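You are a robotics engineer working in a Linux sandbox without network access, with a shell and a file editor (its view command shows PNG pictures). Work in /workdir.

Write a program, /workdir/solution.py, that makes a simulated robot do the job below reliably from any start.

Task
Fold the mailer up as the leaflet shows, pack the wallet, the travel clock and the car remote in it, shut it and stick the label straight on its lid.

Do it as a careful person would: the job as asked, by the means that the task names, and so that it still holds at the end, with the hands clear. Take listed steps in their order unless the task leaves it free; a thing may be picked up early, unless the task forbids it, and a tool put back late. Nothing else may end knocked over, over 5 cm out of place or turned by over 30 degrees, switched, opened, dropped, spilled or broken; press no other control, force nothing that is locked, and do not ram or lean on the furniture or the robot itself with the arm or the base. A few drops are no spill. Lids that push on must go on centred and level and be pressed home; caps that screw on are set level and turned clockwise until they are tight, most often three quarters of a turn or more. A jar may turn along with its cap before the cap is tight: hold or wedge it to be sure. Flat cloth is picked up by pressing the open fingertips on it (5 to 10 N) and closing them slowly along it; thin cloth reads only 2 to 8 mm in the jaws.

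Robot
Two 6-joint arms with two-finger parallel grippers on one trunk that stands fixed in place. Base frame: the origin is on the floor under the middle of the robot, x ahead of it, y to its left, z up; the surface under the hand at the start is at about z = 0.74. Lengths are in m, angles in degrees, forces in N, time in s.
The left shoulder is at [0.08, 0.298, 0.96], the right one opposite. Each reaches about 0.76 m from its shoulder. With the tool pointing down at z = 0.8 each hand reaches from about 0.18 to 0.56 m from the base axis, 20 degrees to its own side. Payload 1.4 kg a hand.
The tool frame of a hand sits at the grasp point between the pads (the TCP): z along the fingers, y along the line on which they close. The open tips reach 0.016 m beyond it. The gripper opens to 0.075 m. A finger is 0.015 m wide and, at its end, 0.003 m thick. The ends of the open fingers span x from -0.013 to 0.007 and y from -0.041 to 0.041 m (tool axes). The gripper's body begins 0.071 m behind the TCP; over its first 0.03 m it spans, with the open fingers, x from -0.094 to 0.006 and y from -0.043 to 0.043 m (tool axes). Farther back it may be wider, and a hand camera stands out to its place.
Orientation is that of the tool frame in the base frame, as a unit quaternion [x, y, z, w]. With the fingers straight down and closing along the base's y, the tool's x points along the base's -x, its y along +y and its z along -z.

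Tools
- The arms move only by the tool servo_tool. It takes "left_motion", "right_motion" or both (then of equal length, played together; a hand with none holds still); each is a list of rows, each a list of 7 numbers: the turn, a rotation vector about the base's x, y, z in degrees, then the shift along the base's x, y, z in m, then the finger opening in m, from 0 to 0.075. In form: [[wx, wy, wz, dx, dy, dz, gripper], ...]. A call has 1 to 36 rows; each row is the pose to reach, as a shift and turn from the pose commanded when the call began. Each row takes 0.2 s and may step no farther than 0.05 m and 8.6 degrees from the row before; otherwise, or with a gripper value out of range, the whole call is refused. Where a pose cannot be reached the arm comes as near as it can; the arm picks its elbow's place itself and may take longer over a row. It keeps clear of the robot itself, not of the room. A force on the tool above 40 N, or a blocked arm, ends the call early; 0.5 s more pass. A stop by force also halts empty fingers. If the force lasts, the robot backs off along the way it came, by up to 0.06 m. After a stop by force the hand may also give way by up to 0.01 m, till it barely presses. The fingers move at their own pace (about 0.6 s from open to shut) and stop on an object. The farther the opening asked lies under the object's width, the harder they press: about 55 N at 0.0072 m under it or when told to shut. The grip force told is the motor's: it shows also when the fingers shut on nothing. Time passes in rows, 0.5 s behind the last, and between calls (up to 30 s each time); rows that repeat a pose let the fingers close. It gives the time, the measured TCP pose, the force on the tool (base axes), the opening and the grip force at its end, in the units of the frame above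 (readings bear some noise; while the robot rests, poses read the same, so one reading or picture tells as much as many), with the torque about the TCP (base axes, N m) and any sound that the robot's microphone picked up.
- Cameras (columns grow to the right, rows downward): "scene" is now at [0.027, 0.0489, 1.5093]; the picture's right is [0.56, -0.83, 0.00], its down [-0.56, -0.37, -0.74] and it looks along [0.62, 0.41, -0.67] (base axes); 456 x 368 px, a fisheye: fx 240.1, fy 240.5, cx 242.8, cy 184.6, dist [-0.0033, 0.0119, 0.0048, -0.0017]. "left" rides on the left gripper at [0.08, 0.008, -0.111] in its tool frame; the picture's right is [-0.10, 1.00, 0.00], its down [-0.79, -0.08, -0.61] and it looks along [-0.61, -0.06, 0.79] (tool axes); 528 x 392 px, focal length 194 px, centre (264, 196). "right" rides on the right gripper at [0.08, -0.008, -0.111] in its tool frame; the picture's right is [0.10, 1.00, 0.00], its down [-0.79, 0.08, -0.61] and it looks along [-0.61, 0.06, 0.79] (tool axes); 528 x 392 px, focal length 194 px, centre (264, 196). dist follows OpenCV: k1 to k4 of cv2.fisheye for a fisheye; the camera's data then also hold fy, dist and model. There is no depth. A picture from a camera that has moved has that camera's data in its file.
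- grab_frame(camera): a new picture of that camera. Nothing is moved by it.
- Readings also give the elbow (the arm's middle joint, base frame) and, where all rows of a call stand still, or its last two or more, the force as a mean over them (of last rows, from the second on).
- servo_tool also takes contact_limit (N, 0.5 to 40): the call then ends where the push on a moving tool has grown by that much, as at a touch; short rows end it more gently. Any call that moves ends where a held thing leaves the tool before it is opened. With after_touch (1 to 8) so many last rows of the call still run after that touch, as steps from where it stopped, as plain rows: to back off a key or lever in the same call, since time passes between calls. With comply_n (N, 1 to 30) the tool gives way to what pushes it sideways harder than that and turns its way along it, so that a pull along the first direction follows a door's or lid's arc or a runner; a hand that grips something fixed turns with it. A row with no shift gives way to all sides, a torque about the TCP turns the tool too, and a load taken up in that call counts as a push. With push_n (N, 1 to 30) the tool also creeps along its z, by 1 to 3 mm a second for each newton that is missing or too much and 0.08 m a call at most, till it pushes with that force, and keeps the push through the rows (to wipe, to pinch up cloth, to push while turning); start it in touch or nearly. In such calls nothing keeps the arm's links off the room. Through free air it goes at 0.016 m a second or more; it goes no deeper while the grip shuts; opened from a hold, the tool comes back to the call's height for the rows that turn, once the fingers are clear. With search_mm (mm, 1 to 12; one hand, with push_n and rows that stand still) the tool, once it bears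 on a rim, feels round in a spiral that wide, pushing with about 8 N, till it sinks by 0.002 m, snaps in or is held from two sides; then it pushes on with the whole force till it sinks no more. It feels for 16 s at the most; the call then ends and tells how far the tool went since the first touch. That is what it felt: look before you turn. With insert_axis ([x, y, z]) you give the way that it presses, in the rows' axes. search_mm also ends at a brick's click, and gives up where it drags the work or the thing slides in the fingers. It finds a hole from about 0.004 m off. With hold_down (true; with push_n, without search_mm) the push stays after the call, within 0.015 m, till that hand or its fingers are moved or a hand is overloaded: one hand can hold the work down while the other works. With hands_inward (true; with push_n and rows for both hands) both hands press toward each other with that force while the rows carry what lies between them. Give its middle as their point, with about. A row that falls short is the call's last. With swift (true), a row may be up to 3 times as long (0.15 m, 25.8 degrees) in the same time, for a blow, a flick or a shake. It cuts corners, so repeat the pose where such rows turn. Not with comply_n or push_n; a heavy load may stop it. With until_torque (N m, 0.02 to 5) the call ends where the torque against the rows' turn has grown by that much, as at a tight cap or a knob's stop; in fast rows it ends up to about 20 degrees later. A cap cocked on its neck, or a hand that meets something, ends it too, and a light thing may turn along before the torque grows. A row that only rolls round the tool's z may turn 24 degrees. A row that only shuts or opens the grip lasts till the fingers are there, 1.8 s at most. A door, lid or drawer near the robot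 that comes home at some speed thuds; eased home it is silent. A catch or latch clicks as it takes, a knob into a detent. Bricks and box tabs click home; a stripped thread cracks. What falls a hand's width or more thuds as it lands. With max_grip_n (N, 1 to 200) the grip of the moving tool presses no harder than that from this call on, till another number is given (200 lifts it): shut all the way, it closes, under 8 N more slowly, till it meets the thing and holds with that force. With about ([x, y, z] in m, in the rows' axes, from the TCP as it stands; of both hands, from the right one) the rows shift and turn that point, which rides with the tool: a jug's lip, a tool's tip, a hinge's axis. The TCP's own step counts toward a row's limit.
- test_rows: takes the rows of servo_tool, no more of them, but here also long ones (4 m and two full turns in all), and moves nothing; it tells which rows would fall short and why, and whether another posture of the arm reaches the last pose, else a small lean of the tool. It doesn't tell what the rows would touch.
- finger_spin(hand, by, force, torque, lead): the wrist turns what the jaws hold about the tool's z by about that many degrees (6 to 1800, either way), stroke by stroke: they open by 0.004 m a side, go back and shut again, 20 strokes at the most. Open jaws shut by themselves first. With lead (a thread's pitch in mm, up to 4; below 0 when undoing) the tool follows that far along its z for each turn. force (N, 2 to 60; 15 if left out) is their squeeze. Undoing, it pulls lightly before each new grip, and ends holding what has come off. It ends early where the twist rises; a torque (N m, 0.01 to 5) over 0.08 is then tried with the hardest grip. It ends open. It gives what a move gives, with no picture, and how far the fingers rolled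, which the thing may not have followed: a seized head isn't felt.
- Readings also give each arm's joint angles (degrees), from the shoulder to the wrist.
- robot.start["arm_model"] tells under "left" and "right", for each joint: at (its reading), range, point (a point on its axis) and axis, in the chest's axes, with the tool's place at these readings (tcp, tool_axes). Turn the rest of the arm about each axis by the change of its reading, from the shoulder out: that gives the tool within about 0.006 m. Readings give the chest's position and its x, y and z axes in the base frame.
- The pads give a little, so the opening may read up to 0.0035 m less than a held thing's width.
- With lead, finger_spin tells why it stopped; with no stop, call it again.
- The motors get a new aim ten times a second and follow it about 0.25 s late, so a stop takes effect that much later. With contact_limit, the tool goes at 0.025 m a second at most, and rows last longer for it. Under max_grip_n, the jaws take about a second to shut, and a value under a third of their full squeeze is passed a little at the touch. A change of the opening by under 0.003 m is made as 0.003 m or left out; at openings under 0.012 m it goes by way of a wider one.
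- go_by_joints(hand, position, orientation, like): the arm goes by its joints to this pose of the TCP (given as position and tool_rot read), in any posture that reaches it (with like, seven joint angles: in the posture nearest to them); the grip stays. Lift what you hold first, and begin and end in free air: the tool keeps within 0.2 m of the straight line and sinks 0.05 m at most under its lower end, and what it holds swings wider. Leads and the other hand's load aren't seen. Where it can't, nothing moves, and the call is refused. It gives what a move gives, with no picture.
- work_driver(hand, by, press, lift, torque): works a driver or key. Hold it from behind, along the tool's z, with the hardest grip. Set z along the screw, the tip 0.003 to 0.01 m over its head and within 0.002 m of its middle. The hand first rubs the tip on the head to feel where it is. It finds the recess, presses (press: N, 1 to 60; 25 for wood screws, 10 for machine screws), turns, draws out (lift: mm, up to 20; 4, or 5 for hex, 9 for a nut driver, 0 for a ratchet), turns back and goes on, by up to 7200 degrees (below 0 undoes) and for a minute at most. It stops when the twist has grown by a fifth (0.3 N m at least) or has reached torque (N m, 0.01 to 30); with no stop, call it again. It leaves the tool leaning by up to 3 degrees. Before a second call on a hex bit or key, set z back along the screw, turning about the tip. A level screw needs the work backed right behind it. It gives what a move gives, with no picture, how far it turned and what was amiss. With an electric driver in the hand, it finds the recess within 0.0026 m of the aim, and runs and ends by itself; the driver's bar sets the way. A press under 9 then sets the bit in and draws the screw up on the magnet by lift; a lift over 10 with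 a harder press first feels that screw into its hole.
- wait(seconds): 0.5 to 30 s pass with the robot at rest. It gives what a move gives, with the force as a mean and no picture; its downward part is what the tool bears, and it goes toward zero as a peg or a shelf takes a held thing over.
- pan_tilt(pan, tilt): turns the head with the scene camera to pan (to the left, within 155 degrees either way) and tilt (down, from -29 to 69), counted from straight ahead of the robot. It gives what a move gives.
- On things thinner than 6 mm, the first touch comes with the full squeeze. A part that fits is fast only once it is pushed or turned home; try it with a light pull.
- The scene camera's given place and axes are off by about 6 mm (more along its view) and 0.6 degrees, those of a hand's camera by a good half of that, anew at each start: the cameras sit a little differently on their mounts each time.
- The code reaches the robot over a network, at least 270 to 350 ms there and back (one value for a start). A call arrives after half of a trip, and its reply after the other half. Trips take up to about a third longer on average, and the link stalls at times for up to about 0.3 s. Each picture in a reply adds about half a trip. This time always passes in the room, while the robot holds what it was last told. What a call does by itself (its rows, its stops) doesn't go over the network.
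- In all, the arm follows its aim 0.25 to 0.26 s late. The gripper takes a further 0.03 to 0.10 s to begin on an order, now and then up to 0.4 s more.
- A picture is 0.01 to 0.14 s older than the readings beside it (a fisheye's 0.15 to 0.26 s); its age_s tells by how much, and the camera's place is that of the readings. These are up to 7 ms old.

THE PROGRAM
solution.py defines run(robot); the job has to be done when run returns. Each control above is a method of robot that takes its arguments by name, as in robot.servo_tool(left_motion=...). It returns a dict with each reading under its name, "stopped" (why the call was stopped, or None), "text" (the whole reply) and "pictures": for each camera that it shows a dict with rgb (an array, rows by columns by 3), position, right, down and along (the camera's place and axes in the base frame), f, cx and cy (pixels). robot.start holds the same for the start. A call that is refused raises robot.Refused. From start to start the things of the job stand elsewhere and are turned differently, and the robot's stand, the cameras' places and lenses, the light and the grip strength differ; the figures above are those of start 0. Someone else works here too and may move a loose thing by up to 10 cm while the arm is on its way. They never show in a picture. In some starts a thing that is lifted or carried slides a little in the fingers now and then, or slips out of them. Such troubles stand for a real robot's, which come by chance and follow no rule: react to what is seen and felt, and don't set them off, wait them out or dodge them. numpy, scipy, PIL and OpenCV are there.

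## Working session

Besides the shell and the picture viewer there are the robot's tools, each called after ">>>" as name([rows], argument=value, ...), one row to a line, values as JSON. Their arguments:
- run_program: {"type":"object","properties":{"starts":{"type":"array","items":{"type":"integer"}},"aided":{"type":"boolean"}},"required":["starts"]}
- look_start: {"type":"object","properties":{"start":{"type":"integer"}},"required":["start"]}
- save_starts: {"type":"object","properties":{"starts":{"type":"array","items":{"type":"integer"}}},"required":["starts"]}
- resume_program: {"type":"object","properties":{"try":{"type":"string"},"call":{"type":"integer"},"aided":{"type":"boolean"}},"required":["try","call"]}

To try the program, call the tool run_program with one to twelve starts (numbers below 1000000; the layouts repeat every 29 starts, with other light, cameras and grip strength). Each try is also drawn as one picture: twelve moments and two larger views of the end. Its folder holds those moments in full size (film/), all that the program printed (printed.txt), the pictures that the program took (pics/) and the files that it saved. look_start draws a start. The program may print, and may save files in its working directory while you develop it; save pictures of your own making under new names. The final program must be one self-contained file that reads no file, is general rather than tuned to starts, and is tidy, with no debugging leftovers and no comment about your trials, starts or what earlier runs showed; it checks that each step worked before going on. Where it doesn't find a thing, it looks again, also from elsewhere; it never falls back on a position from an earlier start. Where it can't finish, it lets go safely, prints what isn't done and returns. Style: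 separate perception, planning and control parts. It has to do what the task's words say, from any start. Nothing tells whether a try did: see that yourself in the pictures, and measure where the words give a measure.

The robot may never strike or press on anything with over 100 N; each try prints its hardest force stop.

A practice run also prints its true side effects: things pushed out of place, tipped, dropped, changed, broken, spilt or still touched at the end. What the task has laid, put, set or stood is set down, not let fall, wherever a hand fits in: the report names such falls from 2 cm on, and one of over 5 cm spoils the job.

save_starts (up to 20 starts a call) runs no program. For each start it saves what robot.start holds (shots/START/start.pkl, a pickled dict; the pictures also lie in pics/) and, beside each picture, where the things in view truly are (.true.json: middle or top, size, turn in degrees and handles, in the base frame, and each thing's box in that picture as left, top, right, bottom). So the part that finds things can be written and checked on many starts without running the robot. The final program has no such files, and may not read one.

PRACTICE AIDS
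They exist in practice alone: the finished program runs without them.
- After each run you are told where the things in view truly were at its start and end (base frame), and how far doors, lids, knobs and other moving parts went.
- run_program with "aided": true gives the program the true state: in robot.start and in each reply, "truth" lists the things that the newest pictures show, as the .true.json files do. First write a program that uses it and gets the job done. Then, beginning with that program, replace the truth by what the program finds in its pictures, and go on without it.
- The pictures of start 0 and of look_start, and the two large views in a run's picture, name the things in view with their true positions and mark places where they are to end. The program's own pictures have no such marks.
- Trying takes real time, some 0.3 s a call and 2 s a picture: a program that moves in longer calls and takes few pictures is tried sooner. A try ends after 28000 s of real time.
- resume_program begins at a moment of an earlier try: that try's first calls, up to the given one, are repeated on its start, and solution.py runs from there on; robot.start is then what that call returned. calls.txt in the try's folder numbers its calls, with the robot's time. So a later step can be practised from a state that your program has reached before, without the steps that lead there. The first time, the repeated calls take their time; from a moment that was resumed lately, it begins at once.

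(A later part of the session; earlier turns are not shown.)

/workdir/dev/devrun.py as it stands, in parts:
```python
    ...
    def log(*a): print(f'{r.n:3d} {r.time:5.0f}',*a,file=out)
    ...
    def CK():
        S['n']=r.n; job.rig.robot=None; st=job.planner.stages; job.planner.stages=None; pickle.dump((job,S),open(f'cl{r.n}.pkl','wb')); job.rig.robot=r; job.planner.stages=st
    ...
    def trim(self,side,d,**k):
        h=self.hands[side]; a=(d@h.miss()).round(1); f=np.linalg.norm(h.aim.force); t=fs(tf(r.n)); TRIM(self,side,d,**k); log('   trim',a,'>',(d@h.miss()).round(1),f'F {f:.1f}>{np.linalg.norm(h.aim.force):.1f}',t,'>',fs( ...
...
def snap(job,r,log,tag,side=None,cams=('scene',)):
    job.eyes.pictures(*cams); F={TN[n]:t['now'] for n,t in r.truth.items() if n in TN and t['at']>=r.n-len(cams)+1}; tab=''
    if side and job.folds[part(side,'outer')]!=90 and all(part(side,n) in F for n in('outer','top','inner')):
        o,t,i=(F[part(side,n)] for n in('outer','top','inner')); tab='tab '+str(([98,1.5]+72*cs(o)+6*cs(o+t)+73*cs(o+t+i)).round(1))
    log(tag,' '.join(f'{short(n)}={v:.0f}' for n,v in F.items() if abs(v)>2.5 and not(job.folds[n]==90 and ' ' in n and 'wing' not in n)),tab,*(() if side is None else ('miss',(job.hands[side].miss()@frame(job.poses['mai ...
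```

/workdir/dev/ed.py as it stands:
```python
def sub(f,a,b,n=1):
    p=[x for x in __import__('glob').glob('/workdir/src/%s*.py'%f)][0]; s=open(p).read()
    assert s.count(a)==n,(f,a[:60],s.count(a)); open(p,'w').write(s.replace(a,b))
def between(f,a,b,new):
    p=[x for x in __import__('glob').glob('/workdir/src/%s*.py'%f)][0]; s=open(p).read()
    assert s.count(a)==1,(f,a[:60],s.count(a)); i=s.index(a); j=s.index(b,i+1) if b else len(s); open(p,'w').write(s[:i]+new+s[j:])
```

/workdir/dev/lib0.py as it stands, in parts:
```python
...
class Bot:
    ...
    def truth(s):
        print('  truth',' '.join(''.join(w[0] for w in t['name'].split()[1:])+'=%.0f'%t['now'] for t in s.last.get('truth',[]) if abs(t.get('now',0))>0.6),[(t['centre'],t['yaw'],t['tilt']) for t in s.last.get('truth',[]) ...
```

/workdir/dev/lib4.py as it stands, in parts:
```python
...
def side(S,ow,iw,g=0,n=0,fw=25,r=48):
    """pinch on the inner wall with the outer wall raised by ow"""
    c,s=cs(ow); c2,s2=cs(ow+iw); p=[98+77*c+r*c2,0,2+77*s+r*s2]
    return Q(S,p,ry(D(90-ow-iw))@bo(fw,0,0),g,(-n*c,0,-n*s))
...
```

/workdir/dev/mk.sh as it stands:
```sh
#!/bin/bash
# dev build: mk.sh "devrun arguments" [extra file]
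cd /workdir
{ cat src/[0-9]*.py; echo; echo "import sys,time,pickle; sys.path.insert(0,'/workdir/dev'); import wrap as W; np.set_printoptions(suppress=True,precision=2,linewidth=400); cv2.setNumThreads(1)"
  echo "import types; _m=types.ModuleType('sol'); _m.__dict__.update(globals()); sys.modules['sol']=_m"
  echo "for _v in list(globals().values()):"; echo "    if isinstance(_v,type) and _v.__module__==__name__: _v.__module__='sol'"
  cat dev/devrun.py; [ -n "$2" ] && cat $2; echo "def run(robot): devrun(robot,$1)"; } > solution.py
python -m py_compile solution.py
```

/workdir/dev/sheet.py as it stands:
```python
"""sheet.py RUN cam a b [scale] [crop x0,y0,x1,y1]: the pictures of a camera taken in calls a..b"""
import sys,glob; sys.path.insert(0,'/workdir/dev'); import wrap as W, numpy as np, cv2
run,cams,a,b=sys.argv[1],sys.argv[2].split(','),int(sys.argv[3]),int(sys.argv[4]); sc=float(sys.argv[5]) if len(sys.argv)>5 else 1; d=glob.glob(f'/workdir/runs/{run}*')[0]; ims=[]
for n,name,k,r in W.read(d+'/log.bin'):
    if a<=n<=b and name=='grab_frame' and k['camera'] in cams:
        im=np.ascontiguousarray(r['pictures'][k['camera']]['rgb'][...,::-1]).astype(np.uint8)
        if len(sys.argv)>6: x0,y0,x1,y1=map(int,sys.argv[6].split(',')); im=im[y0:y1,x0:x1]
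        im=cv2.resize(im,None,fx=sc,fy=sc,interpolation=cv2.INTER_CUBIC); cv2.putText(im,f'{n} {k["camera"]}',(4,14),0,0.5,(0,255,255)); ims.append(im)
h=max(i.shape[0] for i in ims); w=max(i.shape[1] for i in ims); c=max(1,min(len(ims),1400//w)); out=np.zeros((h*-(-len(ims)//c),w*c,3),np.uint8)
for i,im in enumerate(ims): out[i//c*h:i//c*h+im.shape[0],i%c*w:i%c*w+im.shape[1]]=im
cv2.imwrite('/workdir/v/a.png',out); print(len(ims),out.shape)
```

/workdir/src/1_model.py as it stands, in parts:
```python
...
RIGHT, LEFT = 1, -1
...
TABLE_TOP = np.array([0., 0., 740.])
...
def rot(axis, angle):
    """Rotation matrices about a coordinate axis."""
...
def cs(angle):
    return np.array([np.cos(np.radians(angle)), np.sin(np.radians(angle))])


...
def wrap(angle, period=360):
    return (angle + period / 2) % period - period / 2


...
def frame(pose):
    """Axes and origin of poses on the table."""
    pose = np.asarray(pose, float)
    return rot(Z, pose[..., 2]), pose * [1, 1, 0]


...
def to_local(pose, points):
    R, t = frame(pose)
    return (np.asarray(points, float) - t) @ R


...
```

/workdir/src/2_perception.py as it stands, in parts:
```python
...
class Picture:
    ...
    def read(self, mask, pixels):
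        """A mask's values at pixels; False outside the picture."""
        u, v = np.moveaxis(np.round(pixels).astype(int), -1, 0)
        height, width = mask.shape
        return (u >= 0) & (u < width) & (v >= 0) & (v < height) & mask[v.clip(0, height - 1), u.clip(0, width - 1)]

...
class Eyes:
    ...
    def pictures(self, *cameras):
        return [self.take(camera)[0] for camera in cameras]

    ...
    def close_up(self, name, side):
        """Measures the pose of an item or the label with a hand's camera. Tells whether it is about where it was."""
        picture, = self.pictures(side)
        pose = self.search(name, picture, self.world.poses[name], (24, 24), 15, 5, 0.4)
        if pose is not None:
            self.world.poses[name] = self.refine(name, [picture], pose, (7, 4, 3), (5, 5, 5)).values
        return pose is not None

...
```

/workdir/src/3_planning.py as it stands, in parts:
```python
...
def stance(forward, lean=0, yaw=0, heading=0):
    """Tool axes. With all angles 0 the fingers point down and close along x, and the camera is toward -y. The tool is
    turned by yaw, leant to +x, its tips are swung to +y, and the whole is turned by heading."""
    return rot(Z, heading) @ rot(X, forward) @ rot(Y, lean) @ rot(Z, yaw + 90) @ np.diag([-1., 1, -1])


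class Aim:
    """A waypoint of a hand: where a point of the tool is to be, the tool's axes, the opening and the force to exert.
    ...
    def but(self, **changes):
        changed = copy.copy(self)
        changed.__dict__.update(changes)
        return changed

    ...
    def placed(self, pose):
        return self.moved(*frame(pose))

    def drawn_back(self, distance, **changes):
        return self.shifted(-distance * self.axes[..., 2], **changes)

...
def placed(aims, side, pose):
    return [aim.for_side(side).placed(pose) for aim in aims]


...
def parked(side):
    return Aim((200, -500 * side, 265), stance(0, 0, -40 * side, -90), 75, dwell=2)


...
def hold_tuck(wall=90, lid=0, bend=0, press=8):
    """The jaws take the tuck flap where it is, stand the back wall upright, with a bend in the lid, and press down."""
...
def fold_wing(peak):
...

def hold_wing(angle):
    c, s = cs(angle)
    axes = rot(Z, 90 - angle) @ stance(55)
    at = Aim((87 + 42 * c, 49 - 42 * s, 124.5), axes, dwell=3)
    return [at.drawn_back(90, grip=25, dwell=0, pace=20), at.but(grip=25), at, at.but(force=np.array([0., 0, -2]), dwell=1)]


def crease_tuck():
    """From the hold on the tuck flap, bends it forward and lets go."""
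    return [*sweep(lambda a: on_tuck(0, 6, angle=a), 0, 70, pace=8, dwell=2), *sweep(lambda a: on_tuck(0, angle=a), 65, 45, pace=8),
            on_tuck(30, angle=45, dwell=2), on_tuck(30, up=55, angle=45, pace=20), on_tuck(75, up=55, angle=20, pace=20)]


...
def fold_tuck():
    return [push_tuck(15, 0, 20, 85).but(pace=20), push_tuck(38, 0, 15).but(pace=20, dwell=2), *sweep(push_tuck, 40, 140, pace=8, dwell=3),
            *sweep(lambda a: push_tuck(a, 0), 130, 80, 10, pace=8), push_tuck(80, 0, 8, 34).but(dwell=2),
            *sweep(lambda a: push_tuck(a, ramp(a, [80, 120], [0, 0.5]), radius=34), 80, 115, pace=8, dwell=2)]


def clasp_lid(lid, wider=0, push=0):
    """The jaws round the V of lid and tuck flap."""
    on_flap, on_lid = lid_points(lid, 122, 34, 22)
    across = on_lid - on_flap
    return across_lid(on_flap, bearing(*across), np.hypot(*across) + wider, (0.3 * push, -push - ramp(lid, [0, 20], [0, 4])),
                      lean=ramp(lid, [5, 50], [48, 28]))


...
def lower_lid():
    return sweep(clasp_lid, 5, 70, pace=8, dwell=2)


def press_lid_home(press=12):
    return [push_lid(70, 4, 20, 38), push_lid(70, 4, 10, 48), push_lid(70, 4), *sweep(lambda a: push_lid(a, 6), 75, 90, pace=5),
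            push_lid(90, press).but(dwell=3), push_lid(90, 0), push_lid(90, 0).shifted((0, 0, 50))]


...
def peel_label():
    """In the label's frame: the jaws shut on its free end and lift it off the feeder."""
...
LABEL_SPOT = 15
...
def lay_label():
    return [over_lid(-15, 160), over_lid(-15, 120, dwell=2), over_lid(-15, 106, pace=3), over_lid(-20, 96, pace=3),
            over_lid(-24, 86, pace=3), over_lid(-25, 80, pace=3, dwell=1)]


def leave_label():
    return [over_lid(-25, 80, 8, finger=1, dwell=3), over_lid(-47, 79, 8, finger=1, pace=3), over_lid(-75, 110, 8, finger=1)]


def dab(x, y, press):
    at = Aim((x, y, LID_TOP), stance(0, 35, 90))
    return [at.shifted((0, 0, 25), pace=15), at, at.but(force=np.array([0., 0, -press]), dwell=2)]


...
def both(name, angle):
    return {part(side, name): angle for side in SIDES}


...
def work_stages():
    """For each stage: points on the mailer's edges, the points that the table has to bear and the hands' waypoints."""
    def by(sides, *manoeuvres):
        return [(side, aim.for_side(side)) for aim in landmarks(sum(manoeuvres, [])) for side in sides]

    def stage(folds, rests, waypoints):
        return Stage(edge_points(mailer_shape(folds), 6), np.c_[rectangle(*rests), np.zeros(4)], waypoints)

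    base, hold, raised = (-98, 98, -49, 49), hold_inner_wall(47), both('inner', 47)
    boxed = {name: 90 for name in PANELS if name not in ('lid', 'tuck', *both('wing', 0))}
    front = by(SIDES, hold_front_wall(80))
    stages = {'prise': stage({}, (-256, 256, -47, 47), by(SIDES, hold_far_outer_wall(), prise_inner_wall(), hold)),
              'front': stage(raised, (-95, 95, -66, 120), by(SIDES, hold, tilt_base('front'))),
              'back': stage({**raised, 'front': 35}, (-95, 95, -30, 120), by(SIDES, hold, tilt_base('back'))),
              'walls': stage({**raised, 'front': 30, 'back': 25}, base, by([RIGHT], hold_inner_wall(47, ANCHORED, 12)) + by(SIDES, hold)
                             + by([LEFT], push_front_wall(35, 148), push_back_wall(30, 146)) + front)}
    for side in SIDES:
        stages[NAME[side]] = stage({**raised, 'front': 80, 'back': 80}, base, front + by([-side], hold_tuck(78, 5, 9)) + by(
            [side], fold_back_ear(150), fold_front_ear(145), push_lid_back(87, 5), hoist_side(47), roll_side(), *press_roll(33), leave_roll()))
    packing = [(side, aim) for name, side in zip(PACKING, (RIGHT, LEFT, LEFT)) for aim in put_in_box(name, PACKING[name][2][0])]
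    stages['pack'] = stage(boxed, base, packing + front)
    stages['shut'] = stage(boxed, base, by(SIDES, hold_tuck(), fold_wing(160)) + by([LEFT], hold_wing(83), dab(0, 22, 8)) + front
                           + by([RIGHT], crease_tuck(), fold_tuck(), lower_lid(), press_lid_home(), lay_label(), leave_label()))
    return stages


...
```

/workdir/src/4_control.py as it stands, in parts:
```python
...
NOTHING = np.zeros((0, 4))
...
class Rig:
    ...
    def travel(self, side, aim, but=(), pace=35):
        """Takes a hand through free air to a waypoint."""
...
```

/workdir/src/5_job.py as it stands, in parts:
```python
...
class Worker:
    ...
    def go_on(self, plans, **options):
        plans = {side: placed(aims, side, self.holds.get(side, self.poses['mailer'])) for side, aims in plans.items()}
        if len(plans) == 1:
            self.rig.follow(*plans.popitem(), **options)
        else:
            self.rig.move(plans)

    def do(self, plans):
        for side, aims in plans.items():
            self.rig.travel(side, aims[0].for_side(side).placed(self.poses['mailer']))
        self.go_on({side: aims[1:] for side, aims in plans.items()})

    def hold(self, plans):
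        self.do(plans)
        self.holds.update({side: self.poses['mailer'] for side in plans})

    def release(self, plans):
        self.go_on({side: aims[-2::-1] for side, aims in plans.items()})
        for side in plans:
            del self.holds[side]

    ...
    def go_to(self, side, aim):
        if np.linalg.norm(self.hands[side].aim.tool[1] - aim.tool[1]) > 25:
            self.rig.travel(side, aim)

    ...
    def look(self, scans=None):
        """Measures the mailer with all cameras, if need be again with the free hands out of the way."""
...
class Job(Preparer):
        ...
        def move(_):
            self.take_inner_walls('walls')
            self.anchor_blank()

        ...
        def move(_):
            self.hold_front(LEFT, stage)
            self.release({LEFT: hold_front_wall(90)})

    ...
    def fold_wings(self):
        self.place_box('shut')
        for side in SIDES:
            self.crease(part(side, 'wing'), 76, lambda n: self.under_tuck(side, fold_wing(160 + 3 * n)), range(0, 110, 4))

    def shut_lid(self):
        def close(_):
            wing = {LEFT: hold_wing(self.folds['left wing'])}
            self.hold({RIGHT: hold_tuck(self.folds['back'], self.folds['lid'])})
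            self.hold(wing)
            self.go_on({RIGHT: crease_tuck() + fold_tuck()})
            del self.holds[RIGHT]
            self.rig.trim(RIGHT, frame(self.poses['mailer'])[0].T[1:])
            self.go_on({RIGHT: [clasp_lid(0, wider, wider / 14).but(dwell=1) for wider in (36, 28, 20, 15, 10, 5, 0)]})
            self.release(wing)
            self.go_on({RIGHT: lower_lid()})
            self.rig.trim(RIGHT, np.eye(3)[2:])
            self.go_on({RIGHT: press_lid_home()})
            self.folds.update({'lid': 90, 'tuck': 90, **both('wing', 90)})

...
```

View /workdir/v/a.png

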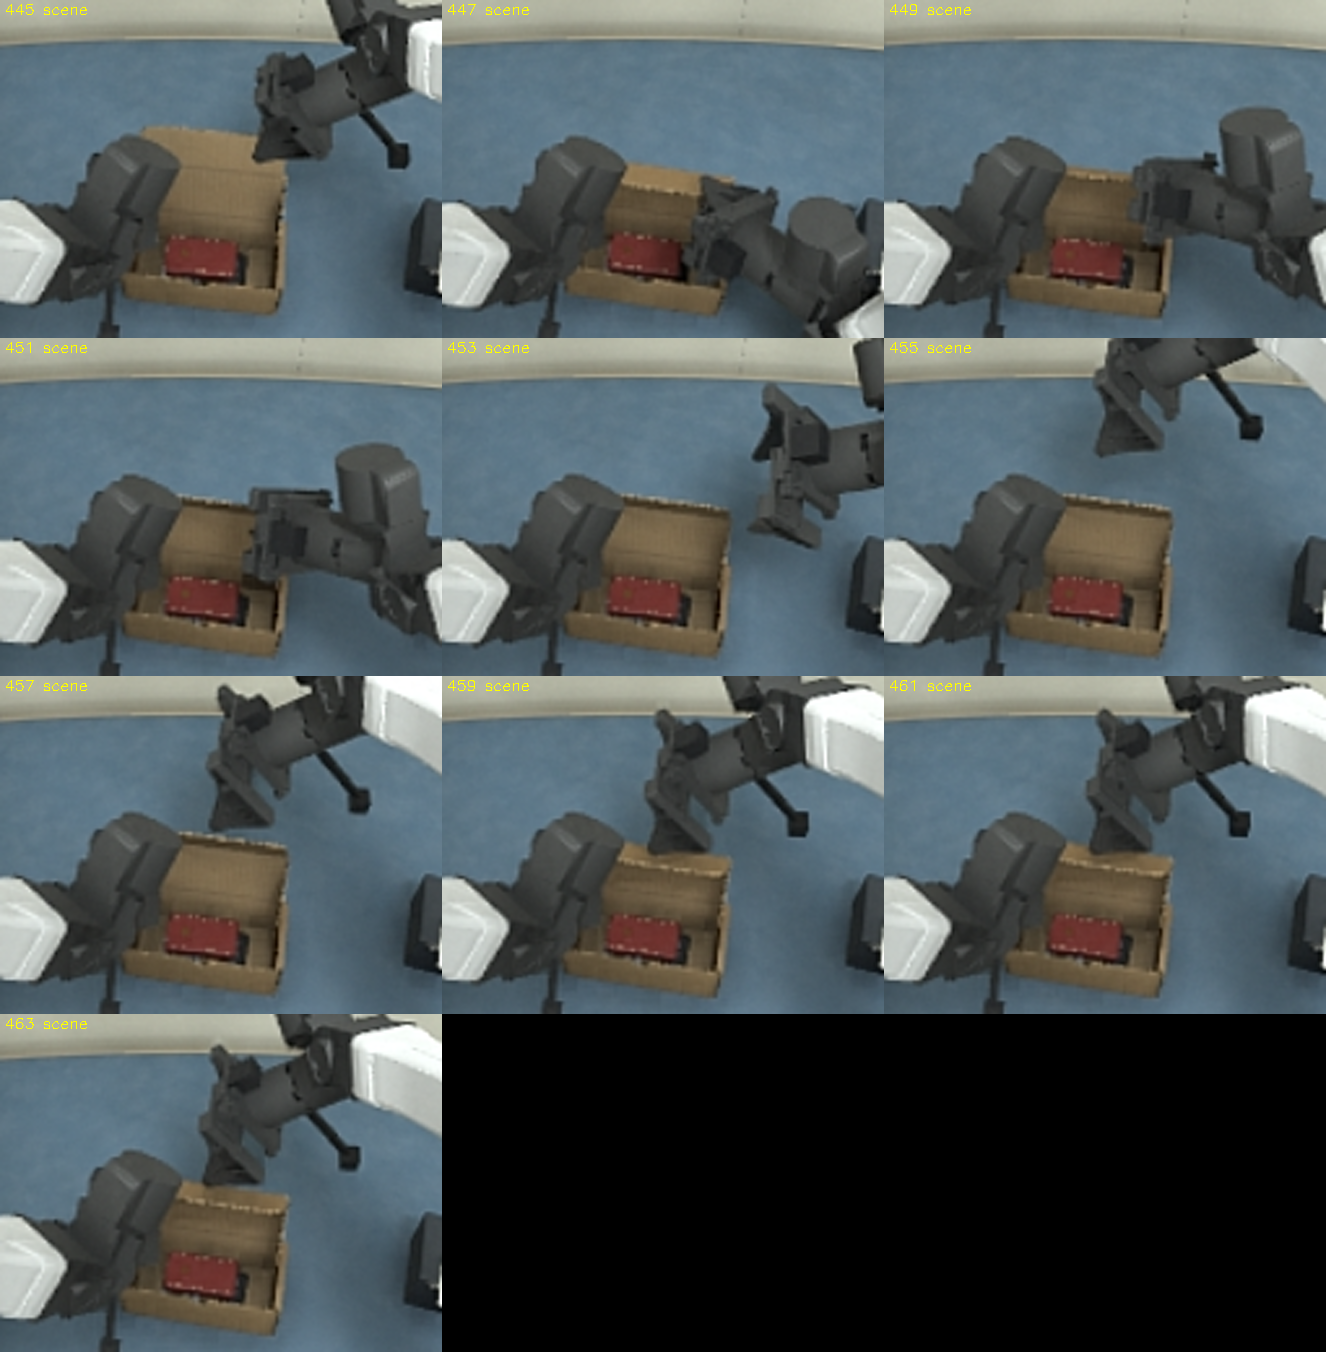

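```bash
cd /workdir; cat > /tmp/e.py <<'EOF'
exec(open('/workdir/dev/ed.py').read())
between(3,"def hold_wing(angle):","def crease_tuck():",'''def hold_wing(angle=76):
    """The jaws take the wing where it is and swing it out, clear of the tuck flap's way."""
    def at(a, grip=0, press=0):
        c, s = cs(a)
        return Aim((87 + 42 * c, 49 - 42 * s, 124.5), rot(Z, 90 - a) @ stance(55), grip, (0, 0, -press), dwell=2)

    return [at(angle, 25).drawn_back(90, dwell=0, pace=20), at(angle, 25), at(angle), at(76, press=2)]


''')
sub(3,"hold_wing(83)","hold_wing(87)")
sub(5,"fold_wing(160 + 3 * n)","fold_wing(151 + 4 * n)")
sub(5,"""            wing = {LEFT: hold_wing(self.folds['left wing'])}
""","")
sub(5,"self.hold(wing)","self.hold({LEFT: hold_wing(self.folds['left wing'])})")
sub(5,"self.release(wing)","self.release({LEFT: hold_wing()})")
EOF
python /tmp/e.py
cat > /tmp/x.py <<'EOF'
def exp(job,r,log):
    def S(t): snap(job,r,log,t,RIGHT,('scene',))
    job.hold({RIGHT: hold_tuck(job.folds['back'], job.folds['lid'])}); job.hold({LEFT: hold_wing(job.folds['left wing'])}); job.CK(); S('held')
    A=crease_tuck(); B=fold_tuck()
    for t,a in (('c70',A[:15]),('out',A[15:]),('p100',B[:15]),('p140',B[15:23]),('p80',B[23:30]),('p115',B[30:])):
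        job.go_on({RIGHT:a}); S(t)
    del job.holds[RIGHT]
    job.rig.trim(RIGHT, frame(job.poses['mailer'])[0].T[1:]); S('trim')
    job.go_on({RIGHT: [clasp_lid(0, wider, wider / 14).but(dwell=1) for wider in (36, 28, 20, 15, 10, 5, 0)]}); S('clasp')
    job.release({LEFT: hold_wing()}); S('rel'); L=lower_lid()
    for t,a in (('l35',L[:7]),('l55',L[7:11]),('l70',L[11:])): job.go_on({RIGHT:a}); S(t)
    job.rig.trim(RIGHT, np.eye(3)[2:]); S('trim'); H=press_lid_home()
    for t,a in (('open',H[:3]),('90',H[3:-3]),('press',H[-3:-2]),('up',H[-2:])): job.go_on({RIGHT:a}); S(t)
    job.folds.update({'lid': 90, 'tuck': 90, **both('wing', 90)}); job.look({'lid':range(0,94,3)})
EOF
dev/mk.sh "upto=12,k=11, after=exp, ck='/workdir/runs/110_start11/cl411.pkl'" /tmp/x.py
```

```text
(no output)
```

>>> resume_program(try="110_start11", call=411, aided=true)

```text
start 11: the program ran to its end; ended at 1344 s after 80 calls; force stops 0; side effects: none; picture: runs/112_start11/film.png
truly, at the start (base frame, m): mailer middle [0.388, 0.004, 0.741], turned -81.0 degrees; wallet middle [0.401, 0.49, 0.748], turned 153.0 degrees; mailer inside top [0.392, 0.005, 0.743], turned -81.0 degrees; travel clock middle [0.325, 0.33, 0.748], turned 50.0 degrees; car remote middle [0.535, -0.195, 0.748], turned 34.0 degrees; label middle [0.376, -0.354, 0.815], turned -106.0 degrees; mailer left inner wall middle [0.355, 0.213, 0.741], turned to -0.0 degrees (shut 90.0, open 0.0); mailer left wall top middle [0.361, 0.175, 0.741], turned to -0.0 degrees (shut 90.0, open 0.0); mailer left outer wall middle [0.367, 0.137, 0.741], turned to -0.0 degrees (shut 90.0, open 0.0); label feeder middle [0.422, -0.367, 0.777], turned -106.0 degrees; mailer left back ear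 middle [0.451, 0.133, 0.741], turned to 0.0 degrees (shut 90.0, open 0.0); mailer left front ear middle [0.288, 0.107, 0.741], turned to -0.0 degrees (shut 90.0, open 0.0); mailer left lid wing middle [0.534, 0.142, 0.741], turned to 0.0 degrees (shut 90.0, open 0.0); mailer back wall middle [0.471, 0.018, 0.741], turned to -0.0 degrees (shut 90.0, open 0.0); mailer front wall middle [0.305, -0.009, 0.741], turned to 0.0 degrees (shut 90.0, open 0.0); mailer lid middle [0.553, 0.031, 0.741], turned to -0.0 degrees (shut 90.0, open 0.0)
truly, at the end (base frame, m): mailer middle [0.378, -0.052, 0.741], turned -85.0 degrees; wallet middle [0.392, -0.049, 0.768], turned 100.0 degrees; mailer inside top [0.382, -0.052, 0.743], turned -85.0 degrees; travel clock middle [0.375, -0.024, 0.751], turned 7.0 degrees; car remote middle [0.388, -0.093, 0.751], turned 5.0 degrees; label middle [0.376, -0.354, 0.815], turned -106.0 degrees; label feeder middle [0.422, -0.367, 0.777], turned -106.0 degrees; mailer right lid wing middle [0.407, -0.139, 0.857], turned to 86.5 degrees (shut 90.0, open 0.0)
truly, parts that move: mailer left inner wall turns from 90 (shut) to 0 (open) degrees: -0 at the start, -0 to 90.2 on the way, 85.7 at the end; mailer left wall top turns from 90 (shut) to 0 (open) degrees: -0 at the start, -0 to 96.4 on the way, 93.7 at the end; mailer left outer wall turns from 90 (shut) to 0 (open) degrees: -0 at the start, -0 to 89.6 on the way, 89.6 at the end; mailer left back ear turns from 90 (shut) to 0 (open) degrees: 0 at the start, 0 to 89.4 on the way, 89.4 at the end; mailer left front ear turns from 90 (shut) to 0 (open) degrees: -0 at the start, -0 to 89.4 on the way, 89.4 at the end; mailer left lid wing turns from 90 (shut) to 0 (open) degrees: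 0 at the start, -1.1 to 156.2 on the way, 72.1 at the end; mailer back wall turns from 90 (shut) to 0 (open) degrees: -0 at the start, -0 to 91.1 on the way, 89.1 at the end; mailer front wall turns from 90 (shut) to 0 (open) degrees: 0 at the start, 0 to 90.6 on the way, 89.9 at the end
OK 1344
```

```bash
cd /workdir; cat runs/112_start11/dev.txt | cut -c1-220 | head -70; python dev/sheet.py 112 scene 441 495 1.6 170,90,340,220
```

```text
411  1161 == 11 fold the wings
416  1182    trim [-1.3] > [-1.3] F 3.0>3.0 rw=152 rt=84 ri=95 ba=90 fr=90 > rw=152 rt=84 ri=95 ba=90 fr=90
424  1199 look ['right wing'] [413. -21. -96.] moved [-0.  2.  1.] true rw=87 rt=84 ri=95 | est fr=89 ba=88 | err [ 0.8 -1.8 -0.4]  sh 0.71 0.2s 
430  1222    trim [-3.9] > [-1.2] F 3.0>1.8 lw=156 rw=87 ba=90 fr=90 > lw=152 rw=87 ba=90 fr=90
438  1240 look ['left wing'] [412. -22. -97.] moved [-2.  1. -1.] true lw=88 rw=87 rt=84 ri=95 | est fr=90 ba=87 | err [1.  0.5 0.3]  sh 0.69 0.2s 
443  1257 held lw=76 rw=87 rt=84 fr=90  miss [-0.4  0.4  2.6] w 1.9 55.9 [-0.4, -0.4, 7.7]
445  1261 c70 lw=76 rw=87 rt=84 ri=95 tu=70  miss [-1.4 -2.2 -0.9] w 1.9 56.3 [1.6, 1.4, 5.8]
447  1267 out lw=76 rw=87 tu=36 ba=90 fr=90  miss [-3.1  0.7  1.7] w 75.0 0.1 [-2.1, 1.4, -1.3]
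449  1273 p100 lw=76 rw=87 rt=84 tu=114 ba=90  miss [-5.   2.  11.1] w 75.0 0.0 [-1.5, 0.7, 2.5]
451  1277 p140 lw=70 rw=87 rt=84 tu=144 ba=90  miss [-7.3 -7.5  5.7] w 75.0 0.0 [-2.9, -0.2, 3.5]
453  1281 p80 lw=70 rw=87 tu=79 ba=90 fr=90  miss [-2.8  1.5  2.3] w 75.0 0.0 [-1.8, -0.6, -0.2]
455  1284 p115 lw=70 rw=87 rt=84 tu=114 ba=90  miss [-3.2  1.5  3.4] w 75.0 0.1 [-1.0, 0.1, 1.9]
458  1289    trim [1.5 3.4] > [0.2 1.8] F 2.3>1.5 lw=70 rw=87 rt=84 tu=114 ba=90 > lw=70 rw=87 rt=84 tu=113 ba=90
459  1289 trim lw=70 rw=87 rt=84 tu=113 ba=90  miss [-3.4  0.2  1.8] w 75.0 0.1 [-0.2, -0.5, 0.7]
461  1293 clasp lw=72 rw=87 rt=84 tu=128 ba=90  miss [-3.5 -3.7  4.8] w 31.4 2.2 [2.0, 0.6, 0.0]
463  1297 rel lw=72 rw=87 rt=84 ri=95 tu=128 ba=90 fr=90  miss [-3.3 -3.1  4.6] w 31.4 3.0 [1.7, -0.4, 0.2]
465  1300 l35 lw=72 rw=87 rt=84 ri=95 tu=144 li=16 ba=91 fr=90  miss [ -2.3 -14.2  -8.4] w 31.5 3.7 [0.8, -2.3, 3.5]
467  1302 l55 lw=72 rw=87 rt=84 ri=95 tu=166 li=18 ba=91 fr=90  miss [  3.8 -23.8 -30.1] w 32.0 5.7 [3.0, -1.5, 8.4]
469  1305 l70 lw=72 rw=87 rt=84 ri=95 tu=172 li=18 ba=91 fr=90  miss [  6.6 -20.  -57.8] w 37.0 33.7 [-4.5, -6.9, 23.4]
472  1311    trim [-57.8] > [-53.7] F 4.0>12.0 lw=72 rw=87 rt=84 ri=95 tu=172 li=18 ba=91 fr=90 > lw=72 rw=87 rt=84 ri=95 tu=172 li=18 ba=91 fr=90
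473  1311 trim lw=72 rw=87 rt=84 ri=95 tu=172 li=18 ba=91 fr=90  miss [  6.9 -20.5 -53.7] w 37.1 34.7 [-2.4, -5.6, 27.3]
475  1315 open lw=72 rw=87 rt=84 ri=95 tu=116 ba=91 fr=90  miss [-1.8 -9.1  2.2] w 60.3 1.6 [-0.9, -0.2, 2.1]
477  1318 90 lw=72 rw=87 rt=84 ri=96 tu=116 li=10 ba=90 fr=90  miss [ -1.4 -19.3 -22.2] w 60.3 1.9 [-0.4, -1.3, 16.6]
479  1320 press lw=72 rw=87 rt=84 ri=96 tu=116 li=13 ba=90 fr=90  miss [ -0.5 -21.9 -22.5] w 60.3 1.6 [-0.8, -1.2, 21.1]
481  1324 up lw=72 rw=87 rt=84 ri=96 tu=114 ba=90 fr=90  miss [-10.5   1.8   9.3] w 60.3 1.9 [1.3, 0.3, -2.8]
486  1331 look ['lid'] [375. -51. -85.] moved [-37. -29.  12.] true lw=72 rw=86 rt=84 ri=96 tu=103 li=5 | est fr=90 ba=87 | err [ 37.1  29.3 -11.7] lw=18 tu=-13 li=85 sh 0.24 0.8s LOST
486  1331 > back_off
489  1331 end lw=72 rw=86 rt=84 ri=96 tu=103 li=5
491  1344 END OK
20 (832, 1360, 3)
```

View /workdir/v/a.png

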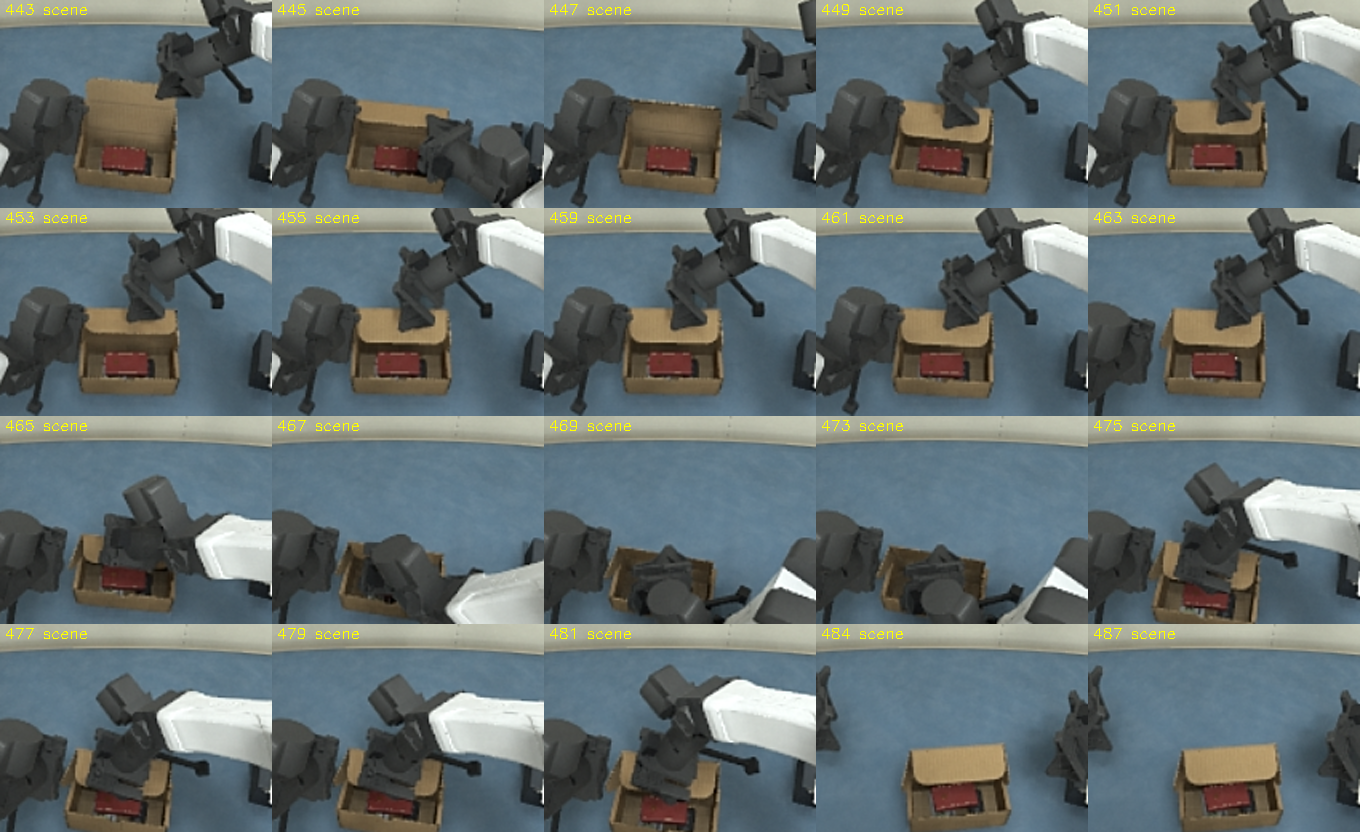

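```bash
cd /workdir; cat > /tmp/e.py <<'EOF'
exec(open('/workdir/dev/ed.py').read())
between(3,"def hold_wing(angle=76):","def crease_tuck():",'''def on_wing(angle, grip=0, press=0, finger=0):
    c, s = cs(angle)
    return Aim((87 + 42 * c, 49 - 42 * s, 124.5), rot(Z, 90 - angle) @ stance(55), grip, (0, 0, -press), finger, dwell=2)


def hold_wing(angle):
    """The jaws take the wing where it is and swing it out, clear of the tuck flap's way."""
    return [on_wing(angle, 25).drawn_back(90, dwell=0, pace=20), on_wing(angle, 25), on_wing(angle), on_wing(78, press=2)]


def leave_wing():
    """The wing is swung back in, so that it goes down inside the side."""
    loose = on_wing(92, 9)
    return [on_wing(92), loose, loose.drawn_back(40, dwell=0), on_wing(70, 9).drawn_back(90, dwell=0, pace=20)]


''')
sub(5,"""            self.release({LEFT: hold_wing()})
""","""            self.go_on({LEFT: leave_wing()})
            self.holds.clear()
""")
sub(3,"def on_wing(angle, grip=0, press=0, finger=0):","def on_wing(angle, grip=0, press=0):"); sub(3,"(0, 0, -press), finger, dwell=2)","(0, 0, -press), dwell=2)")
EOF
python /tmp/e.py; sed -i "s/job.release({LEFT: hold_wing()}); S('rel')/job.go_on({LEFT:leave_wing()[:1]}); S('in'); job.go_on({LEFT:leave_wing()[1:]}); job.holds.clear(); S('rel')/" /tmp/x.py
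dev/mk.sh "upto=12,k=12, after=exp, ck='/workdir/runs/112_start11/cl438.pkl'" /tmp/x.py
```

```text
(no output)
```

>>> resume_program(try="112_start11", call=438, aided=true)

```text
start 11: the program ran to its end; ended at 1344 s after 54 calls; force stops 0; side effects: none; picture: runs/113_start11/film.png
truly, at the start (base frame, m): mailer middle [0.388, 0.004, 0.741], turned -81.0 degrees; wallet middle [0.401, 0.49, 0.748], turned 153.0 degrees; mailer inside top [0.392, 0.005, 0.743], turned -81.0 degrees; travel clock middle [0.325, 0.33, 0.748], turned 50.0 degrees; car remote middle [0.535, -0.195, 0.748], turned 34.0 degrees; label middle [0.376, -0.354, 0.815], turned -106.0 degrees; mailer left inner wall middle [0.355, 0.213, 0.741], turned to -0.0 degrees (shut 90.0, open 0.0); mailer left wall top middle [0.361, 0.175, 0.741], turned to -0.0 degrees (shut 90.0, open 0.0); mailer left outer wall middle [0.367, 0.137, 0.741], turned to -0.0 degrees (shut 90.0, open 0.0); label feeder middle [0.422, -0.367, 0.777], turned -106.0 degrees; mailer left back ear middle [0.451, 0.133, 0.741], turned to 0.0 degrees (shut 90.0, open 0.0); mailer left front ear middle [0.288, 0.107, 0.741], turned to -0.0 degrees (shut 90.0, open 0.0); mailer left lid wing middle [0.534, 0.142, 0.741], turned to 0.0 degrees (shut 90.0, open 0.0); mailer back wall middle [0.471, 0.018, 0.741], turned to -0.0 degrees (shut 90.0, open 0.0); mailer front wall middle [0.305, -0.009, 0.741], turned to 0.0 degrees (shut 90.0, open 0.0); mailer lid middle [0.553, 0.031, 0.741], turned to -0.0 degrees (shut 90.0, open 0.0)
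truly, at the end (base frame, m): label middle [0.376, -0.354, 0.815], turned -106.0 degrees; label feeder middle [0.422, -0.367, 0.777], turned -106.0 degrees
truly, parts that move: mailer left inner wall turns from 90 (shut) to 0 (open) degrees: -0 at the start, -0 to 90.3 on the way, 90.3 at the end; mailer left wall top turns from 90 (shut) to 0 (open) degrees: -0 at the start, -0 to 89.3 on the way, 89.2 at the end; mailer left outer wall turns from 90 (shut) to 0 (open) degrees: -0 at the start, -0 to 89.6 on the way, 89.6 at the end; mailer left back ear turns from 90 (shut) to 0 (open) degrees: 0 at the start, 0 to 0 on the way, 0 at the end; mailer left front ear turns from 90 (shut) to 0 (open) degrees: -0 at the start, -0 to 89.4 on the way, 89.4 at the end; mailer left lid wing turns from 90 (shut) to 0 (open) degrees: 0 at the start, -1.1 to 156.2 on the way, 89.2 at the end; mailer back wall turns from 90 (shut) to 0 (open) degrees: -0 at the start, -0 to 91.1 on the way, 91.1 at the end; mailer front wall turns from 90 (shut) to 0 (open) degrees: 0 at the start, 0 to 89.9 on the way, 89.3 at the end
OK 1344
```

```bash
cd /workdir; cat runs/113_start11/dev.txt | sed 's/rt=84 //;s/ri=9. //;s/fr=90//' | cut -c1-220 | head -70
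```

```text
443  1257 held lw=78 rw=87   miss [-0.5  0.4  2.6] w 1.9 56.0 [0.7, -0.2, 7.8]
445  1261 c70 lw=78 rw=87 tu=70   miss [-1.6 -2.1 -0.6] w 2.1 55.9 [2.1, 0.9, 5.2]
447  1267 out lw=78 rw=87 tu=36 ba=90   miss [-2.1  1.1  2.3] w 75.0 0.1 [-4.3, -1.3, -2.0]
449  1273 p100 lw=78 rw=87 tu=115 ba=90  miss [-5.9  3.8 11.7] w 75.0 0.1 [1.3, 1.1, 2.9]
451  1277 p140 lw=72 rw=87 tu=144 ba=90  miss [-8.4 -7.7  7.2] w 75.0 0.0 [-3.5, -0.1, 2.9]
453  1281 p80 lw=72 rw=87 tu=79 ba=90   miss [-2.7  1.3  2.2] w 75.0 0.0 [-1.3, -0.9, 0.5]
455  1284 p115 lw=72 rw=87 tu=114 ba=90  miss [-3.8  1.5  4.1] w 75.0 0.1 [-2.8, -0.8, 0.7]
457  1288    trim [1.5 4.1] > [-1.3  0.4] F 2.3>1.4 lw=72 rw=87 tu=114 ba=90 > lw=72 rw=87 rt=84 tu=111 ba=90
458  1288 trim lw=72 rw=87 tu=111 ba=90  miss [-2.7 -1.3  0.4] w 75.0 0.0 [-2.8, 0.2, 0.9]
460  1292 clasp lw=74 rw=87 tu=129 ba=90  miss [-4.3 -4.6  5.1] w 31.0 2.6 [2.9, -0.4, -1.0]
462  1294 in lw=88 rw=87 tu=129 ba=90  miss [-4.  -4.8  4.9] w 31.0 1.7 [1.3, -0.2, 0.1]
464  1298 rel lw=88 rw=87 tu=128 ba=90   miss [-3.9 -3.8  4.8] w 31.2 2.7 [2.3, -0.8, 0.1]
466  1301 l35 lw=88 rw=88 tu=130 li=31 ba=91   miss [-4.6 -8.2  1.2] w 31.4 3.0 [4.6, 1.8, 2.8]
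468  1304 l55 lw=89 rw=89 tu=124 li=58 ba=91   miss [-6.8 -1.2  5.6] w 31.4 3.2 [2.3, 2.1, 0.5]
470  1306 l70 lw=89 rw=89 tu=116 li=75 ba=91   miss [-7.2  1.4  6.9] w 31.0 2.3 [0.4, 0.9, 3.1]
473  1311    trim [6.9] > [3.8] F 4.0>0.4 lw=89 rw=89 tu=116 li=75 ba=91  > lw=89 rw=89 rt=84 ri=96 tu=114 li=73 ba=91 fr=90
474  1311 trim lw=89 rw=89 tu=114 li=73 ba=91   miss [-7.9  1.4  3.8] w 30.9 1.0 [-0.7, -1.3, 2.3]
476  1315 open lw=89 rw=89 tu=101 li=77 ba=91   miss [-5.2 -2.7  8.6] w 60.2 1.0 [4.0, 3.4, 1.1]
478  1318 90 lw=89 rw=89 tu=88 li=92 ba=91 fr=89  miss [-4.8 -2.9  2.9] w 60.0 0.1 [0.8, 0.7, 8.8]
480  1320 press lw=89 rw=89 tu=88 li=92 ba=91 fr=89  miss [-3.8 -3.6  2.6] w 60.2 0.0 [-1.0, -0.9, 13.4]
482  1324 up lw=89 rw=89 tu=88 li=91 ba=91 fr=89  miss [-4.3  0.5  2.6] w 60.2 0.1 [4.9, 3.1, -1.4]
487  1331 look ['lid'] [418. -24. -94.] moved [ 5. -3.  3.] true lw=89 rw=89 tu=88 li=91 fr=89 | est ba=89 | err [-0.8 -3.   0. ]  sh 0.70 0.2s 
487  1331 > back_off
490  1331 end li=91 fr=89
492  1344 END OK
```

```bash
cd /workdir; cat > /tmp/x.py <<'EOF'
def exp(job,r,log):
    self=job
    def S(t,c=('scene',)):
        job.eyes.pictures(*c); L=r.truth.get('label'); M=r.truth['mailer']; P=np.array([1000*M['centre'][0],1000*M['centre'][1],M['yaw']])
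        log(t,L['at']>r.n-len(c),to_local(P,np.array(L['centre'])*1000-TABLE_TOP).round(1),round(wrap(L['yaw']-M['yaw']),1),{k:v for k,v in L.items() if k not in('name','centre','yaw','at','box')},'w',round(job.hands[RIGHT].width,1),r.last['right_contact_force'],r.last['left_contact_force'])
    job.CK(); peel = [aim.placed(self.poses['label']) for aim in peel_label()]
    self.rig.travel(RIGHT, peel[0])
    self.eyes.close_up('label', RIGHT); job.CK()
    peel = [aim.placed(self.poses['label']) for aim in peel_label()]
    self.rig.move({RIGHT: peel[:3]}); S('open',(RIGHT,))
    self.rig.move({RIGHT: peel[3:6]}); S('shut',(RIGHT,))
    self.rig.move({RIGHT: peel[6:]}); S('up',(RIGHT,))
    del self.poses['label']
    self.hands[RIGHT].load = np.array([[0, 0, 40, 42.]]); L=lay_label()
    self.do({RIGHT: L[:2]}); S('over',('scene',RIGHT,LEFT)); job.CK()
    self.go_on({RIGHT: L[2:]}); S('laid',('scene',RIGHT,LEFT))
    self.hands[RIGHT].load = NOTHING
    press = dab(10 - LABEL_SPOT, 22, 8)
    self.hold({LEFT: press})
    self.go_on({RIGHT: leave_label()}); S('left',('scene',RIGHT))
    self.release({LEFT: press})
    self.go_to(RIGHT, parked(RIGHT))
    for x, y in itertools.product((-20, 20), (22, 0, -22)):
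        self.go_on({LEFT: dab(x - LABEL_SPOT, y, 10) + dab(x - LABEL_SPOT, y, 0)[-2::-1]})
    self.look(); S('end')
EOF
dev/mk.sh "upto=13,k=13, after=exp, ck='/workdir/runs/113_start11/cl487.pkl'" /tmp/x.py
```

```text
(no output)
```

>>> resume_program(try="113_start11", call=487, aided=true)

```text
start 11: the program ran to its end; ended at 1430 s after 41 calls; force stops 0; side effects: none; picture: runs/114_start11/film.png
truly, at the start (base frame, m): mailer middle [0.388, 0.004, 0.741], turned -81.0 degrees; wallet middle [0.401, 0.49, 0.748], turned 153.0 degrees; mailer inside top [0.392, 0.005, 0.743], turned -81.0 degrees; travel clock middle [0.325, 0.33, 0.748], turned 50.0 degrees; car remote middle [0.535, -0.195, 0.748], turned 34.0 degrees; label middle [0.376, -0.354, 0.815], turned -106.0 degrees; mailer left inner wall middle [0.355, 0.213, 0.741], turned to -0.0 degrees (shut 90.0, open 0.0); mailer left wall top middle [0.361, 0.175, 0.741], turned to -0.0 degrees (shut 90.0, open 0.0); mailer left outer wall middle [0.367, 0.137, 0.741], turned to -0.0 degrees (shut 90.0, open 0.0); label feeder middle [0.422, -0.367, 0.777], turned -106.0 degrees; mailer left back ear middle [0.451, 0.133, 0.741], turned to 0.0 degrees (shut 90.0, open 0.0); mailer left front ear middle [0.288, 0.107, 0.741], turned to -0.0 degrees (shut 90.0, open 0.0); mailer left lid wing middle [0.534, 0.142, 0.741], turned to 0.0 degrees (shut 90.0, open 0.0); mailer back wall middle [0.471, 0.018, 0.741], turned to -0.0 degrees (shut 90.0, open 0.0); mailer front wall middle [0.305, -0.009, 0.741], turned to 0.0 degrees (shut 90.0, open 0.0); mailer lid middle [0.553, 0.031, 0.741], turned to -0.0 degrees (shut 90.0, open 0.0)
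truly, at the end (base frame, m): label middle [0.417, -0.041, 0.812], turned -95.0 degrees; label feeder middle [0.422, -0.367, 0.777], turned -106.0 degrees
truly, parts that move: mailer left inner wall turns from 90 (shut) to 0 (open) degrees: -0 at the start, -0 to 90.3 on the way, 90.3 at the end; mailer left wall top turns from 90 (shut) to 0 (open) degrees: -0 at the start, -0 to 89.3 on the way, 89.1 at the end; mailer left outer wall turns from 90 (shut) to 0 (open) degrees: -0 at the start, -0 to 89.6 on the way, 89.6 at the end; mailer left back ear turns from 90 (shut) to 0 (open) degrees: 0 at the start, 0 to 0 on the way, 0 at the end; mailer left front ear turns from 90 (shut) to 0 (open) degrees: -0 at the start, -0 to 89.4 on the way, 89.4 at the end; mailer left lid wing turns from 90 (shut) to 0 (open) degrees: 0 at the start, 0 to 89.2 on the way, 89.2 at the end; mailer back wall turns from 90 (shut) to 0 (open) degrees: -0 at the start, -0 to 91.1 on the way, 91.1 at the end; mailer front wall turns from 90 (shut) to 0 (open) degrees: 0 at the start, 0 to 89.9 on the way, 89.3 at the end
OK 1430
```

```bash
cd /workdir; cat runs/114_start11/dev.txt | cut -c1-260 | head -70; python dev/sheet.py 114 scene,left,right 488 530 0.85
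```

```text
489  1336 close label True 0.7 scene err [-0.2 -2.3 -0.5] err [-0.7  0.1 -0.1]
491  1340 open True [331.3 -20.9  75. ] -12.0 {'size': [0.062, 0.07, 0.0], 'tilt': 0, 'foot_top_z': [0.815, 0.816]} w 44.0 [-1.2, 0.1, 0.9] [-2.2, -0.3, -0.3]
493  1343 shut True [332.  -16.9  84. ] -12.0 {'size': [0.062, 0.07, 0.0], 'tilt': 0, 'foot_top_z': [0.815, 0.833]} w 0.2 [-1.0, 0.3, 1.0] [-0.8, -0.8, -0.4]
495  1349 up True [329.8 -29.1 134. ] -12.0 {'size': [0.062, 0.07, 0.0], 'tilt': 51, 'foot_top_z': [0.847, 0.901]} w 0.2 [-0.9, -1.1, -2.1] [-0.6, -0.1, -0.1]
500  1355 over True [ 14.7   5.  101. ] 0.0 {'size': [0.062, 0.07, 0.0], 'tilt': 36, 'foot_top_z': [0.821, 0.862]} w 0.2 [-0.5, -0.1, -0.1] [-0.8, -0.5, -0.8]
504  1360 laid True [17.   1.2 78. ] -1.0 {'size': [0.062, 0.07, 0.0], 'tilt': 2, 'foot_top_z': [0.811, 0.824]} w 0.2 [0.6, 0.0, 1.5] [-0.3, 0.1, 0.0]
509  1371 left True [16.1 -0.9 73. ] -1.0 {'size': [0.062, 0.07, 0.0], 'tilt': 3, 'foot_top_z': [0.811, 0.814]} w 8.2 [0.1, 0.6, -1.1] [0.8, -0.2, 9.6]
522  1417 look [] [417. -24. -94.] moved [-1.  0.  0.] true rt=84 rw=89 ri=96 li=91 ba=91 tu=88 fr=89 | est lw=90 | err [-0.3 -2.6 -0.3] li=-4 sh 0.72 0.1s 
523  1417 end True [16.1 -0.9 72. ] -1.0 {'size': [0.062, 0.07, 0.0], 'tilt': 2, 'foot_top_z': [0.81, 0.814]} w 75.0 [1.3, 0.6, 1.0] [0.8, -1.0, -0.7]
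523  1417 > back_off
526  1417 end rt=84 ri=96 li=91 fr=89
528  1430 END OK
19 (2331, 1347, 3)
```

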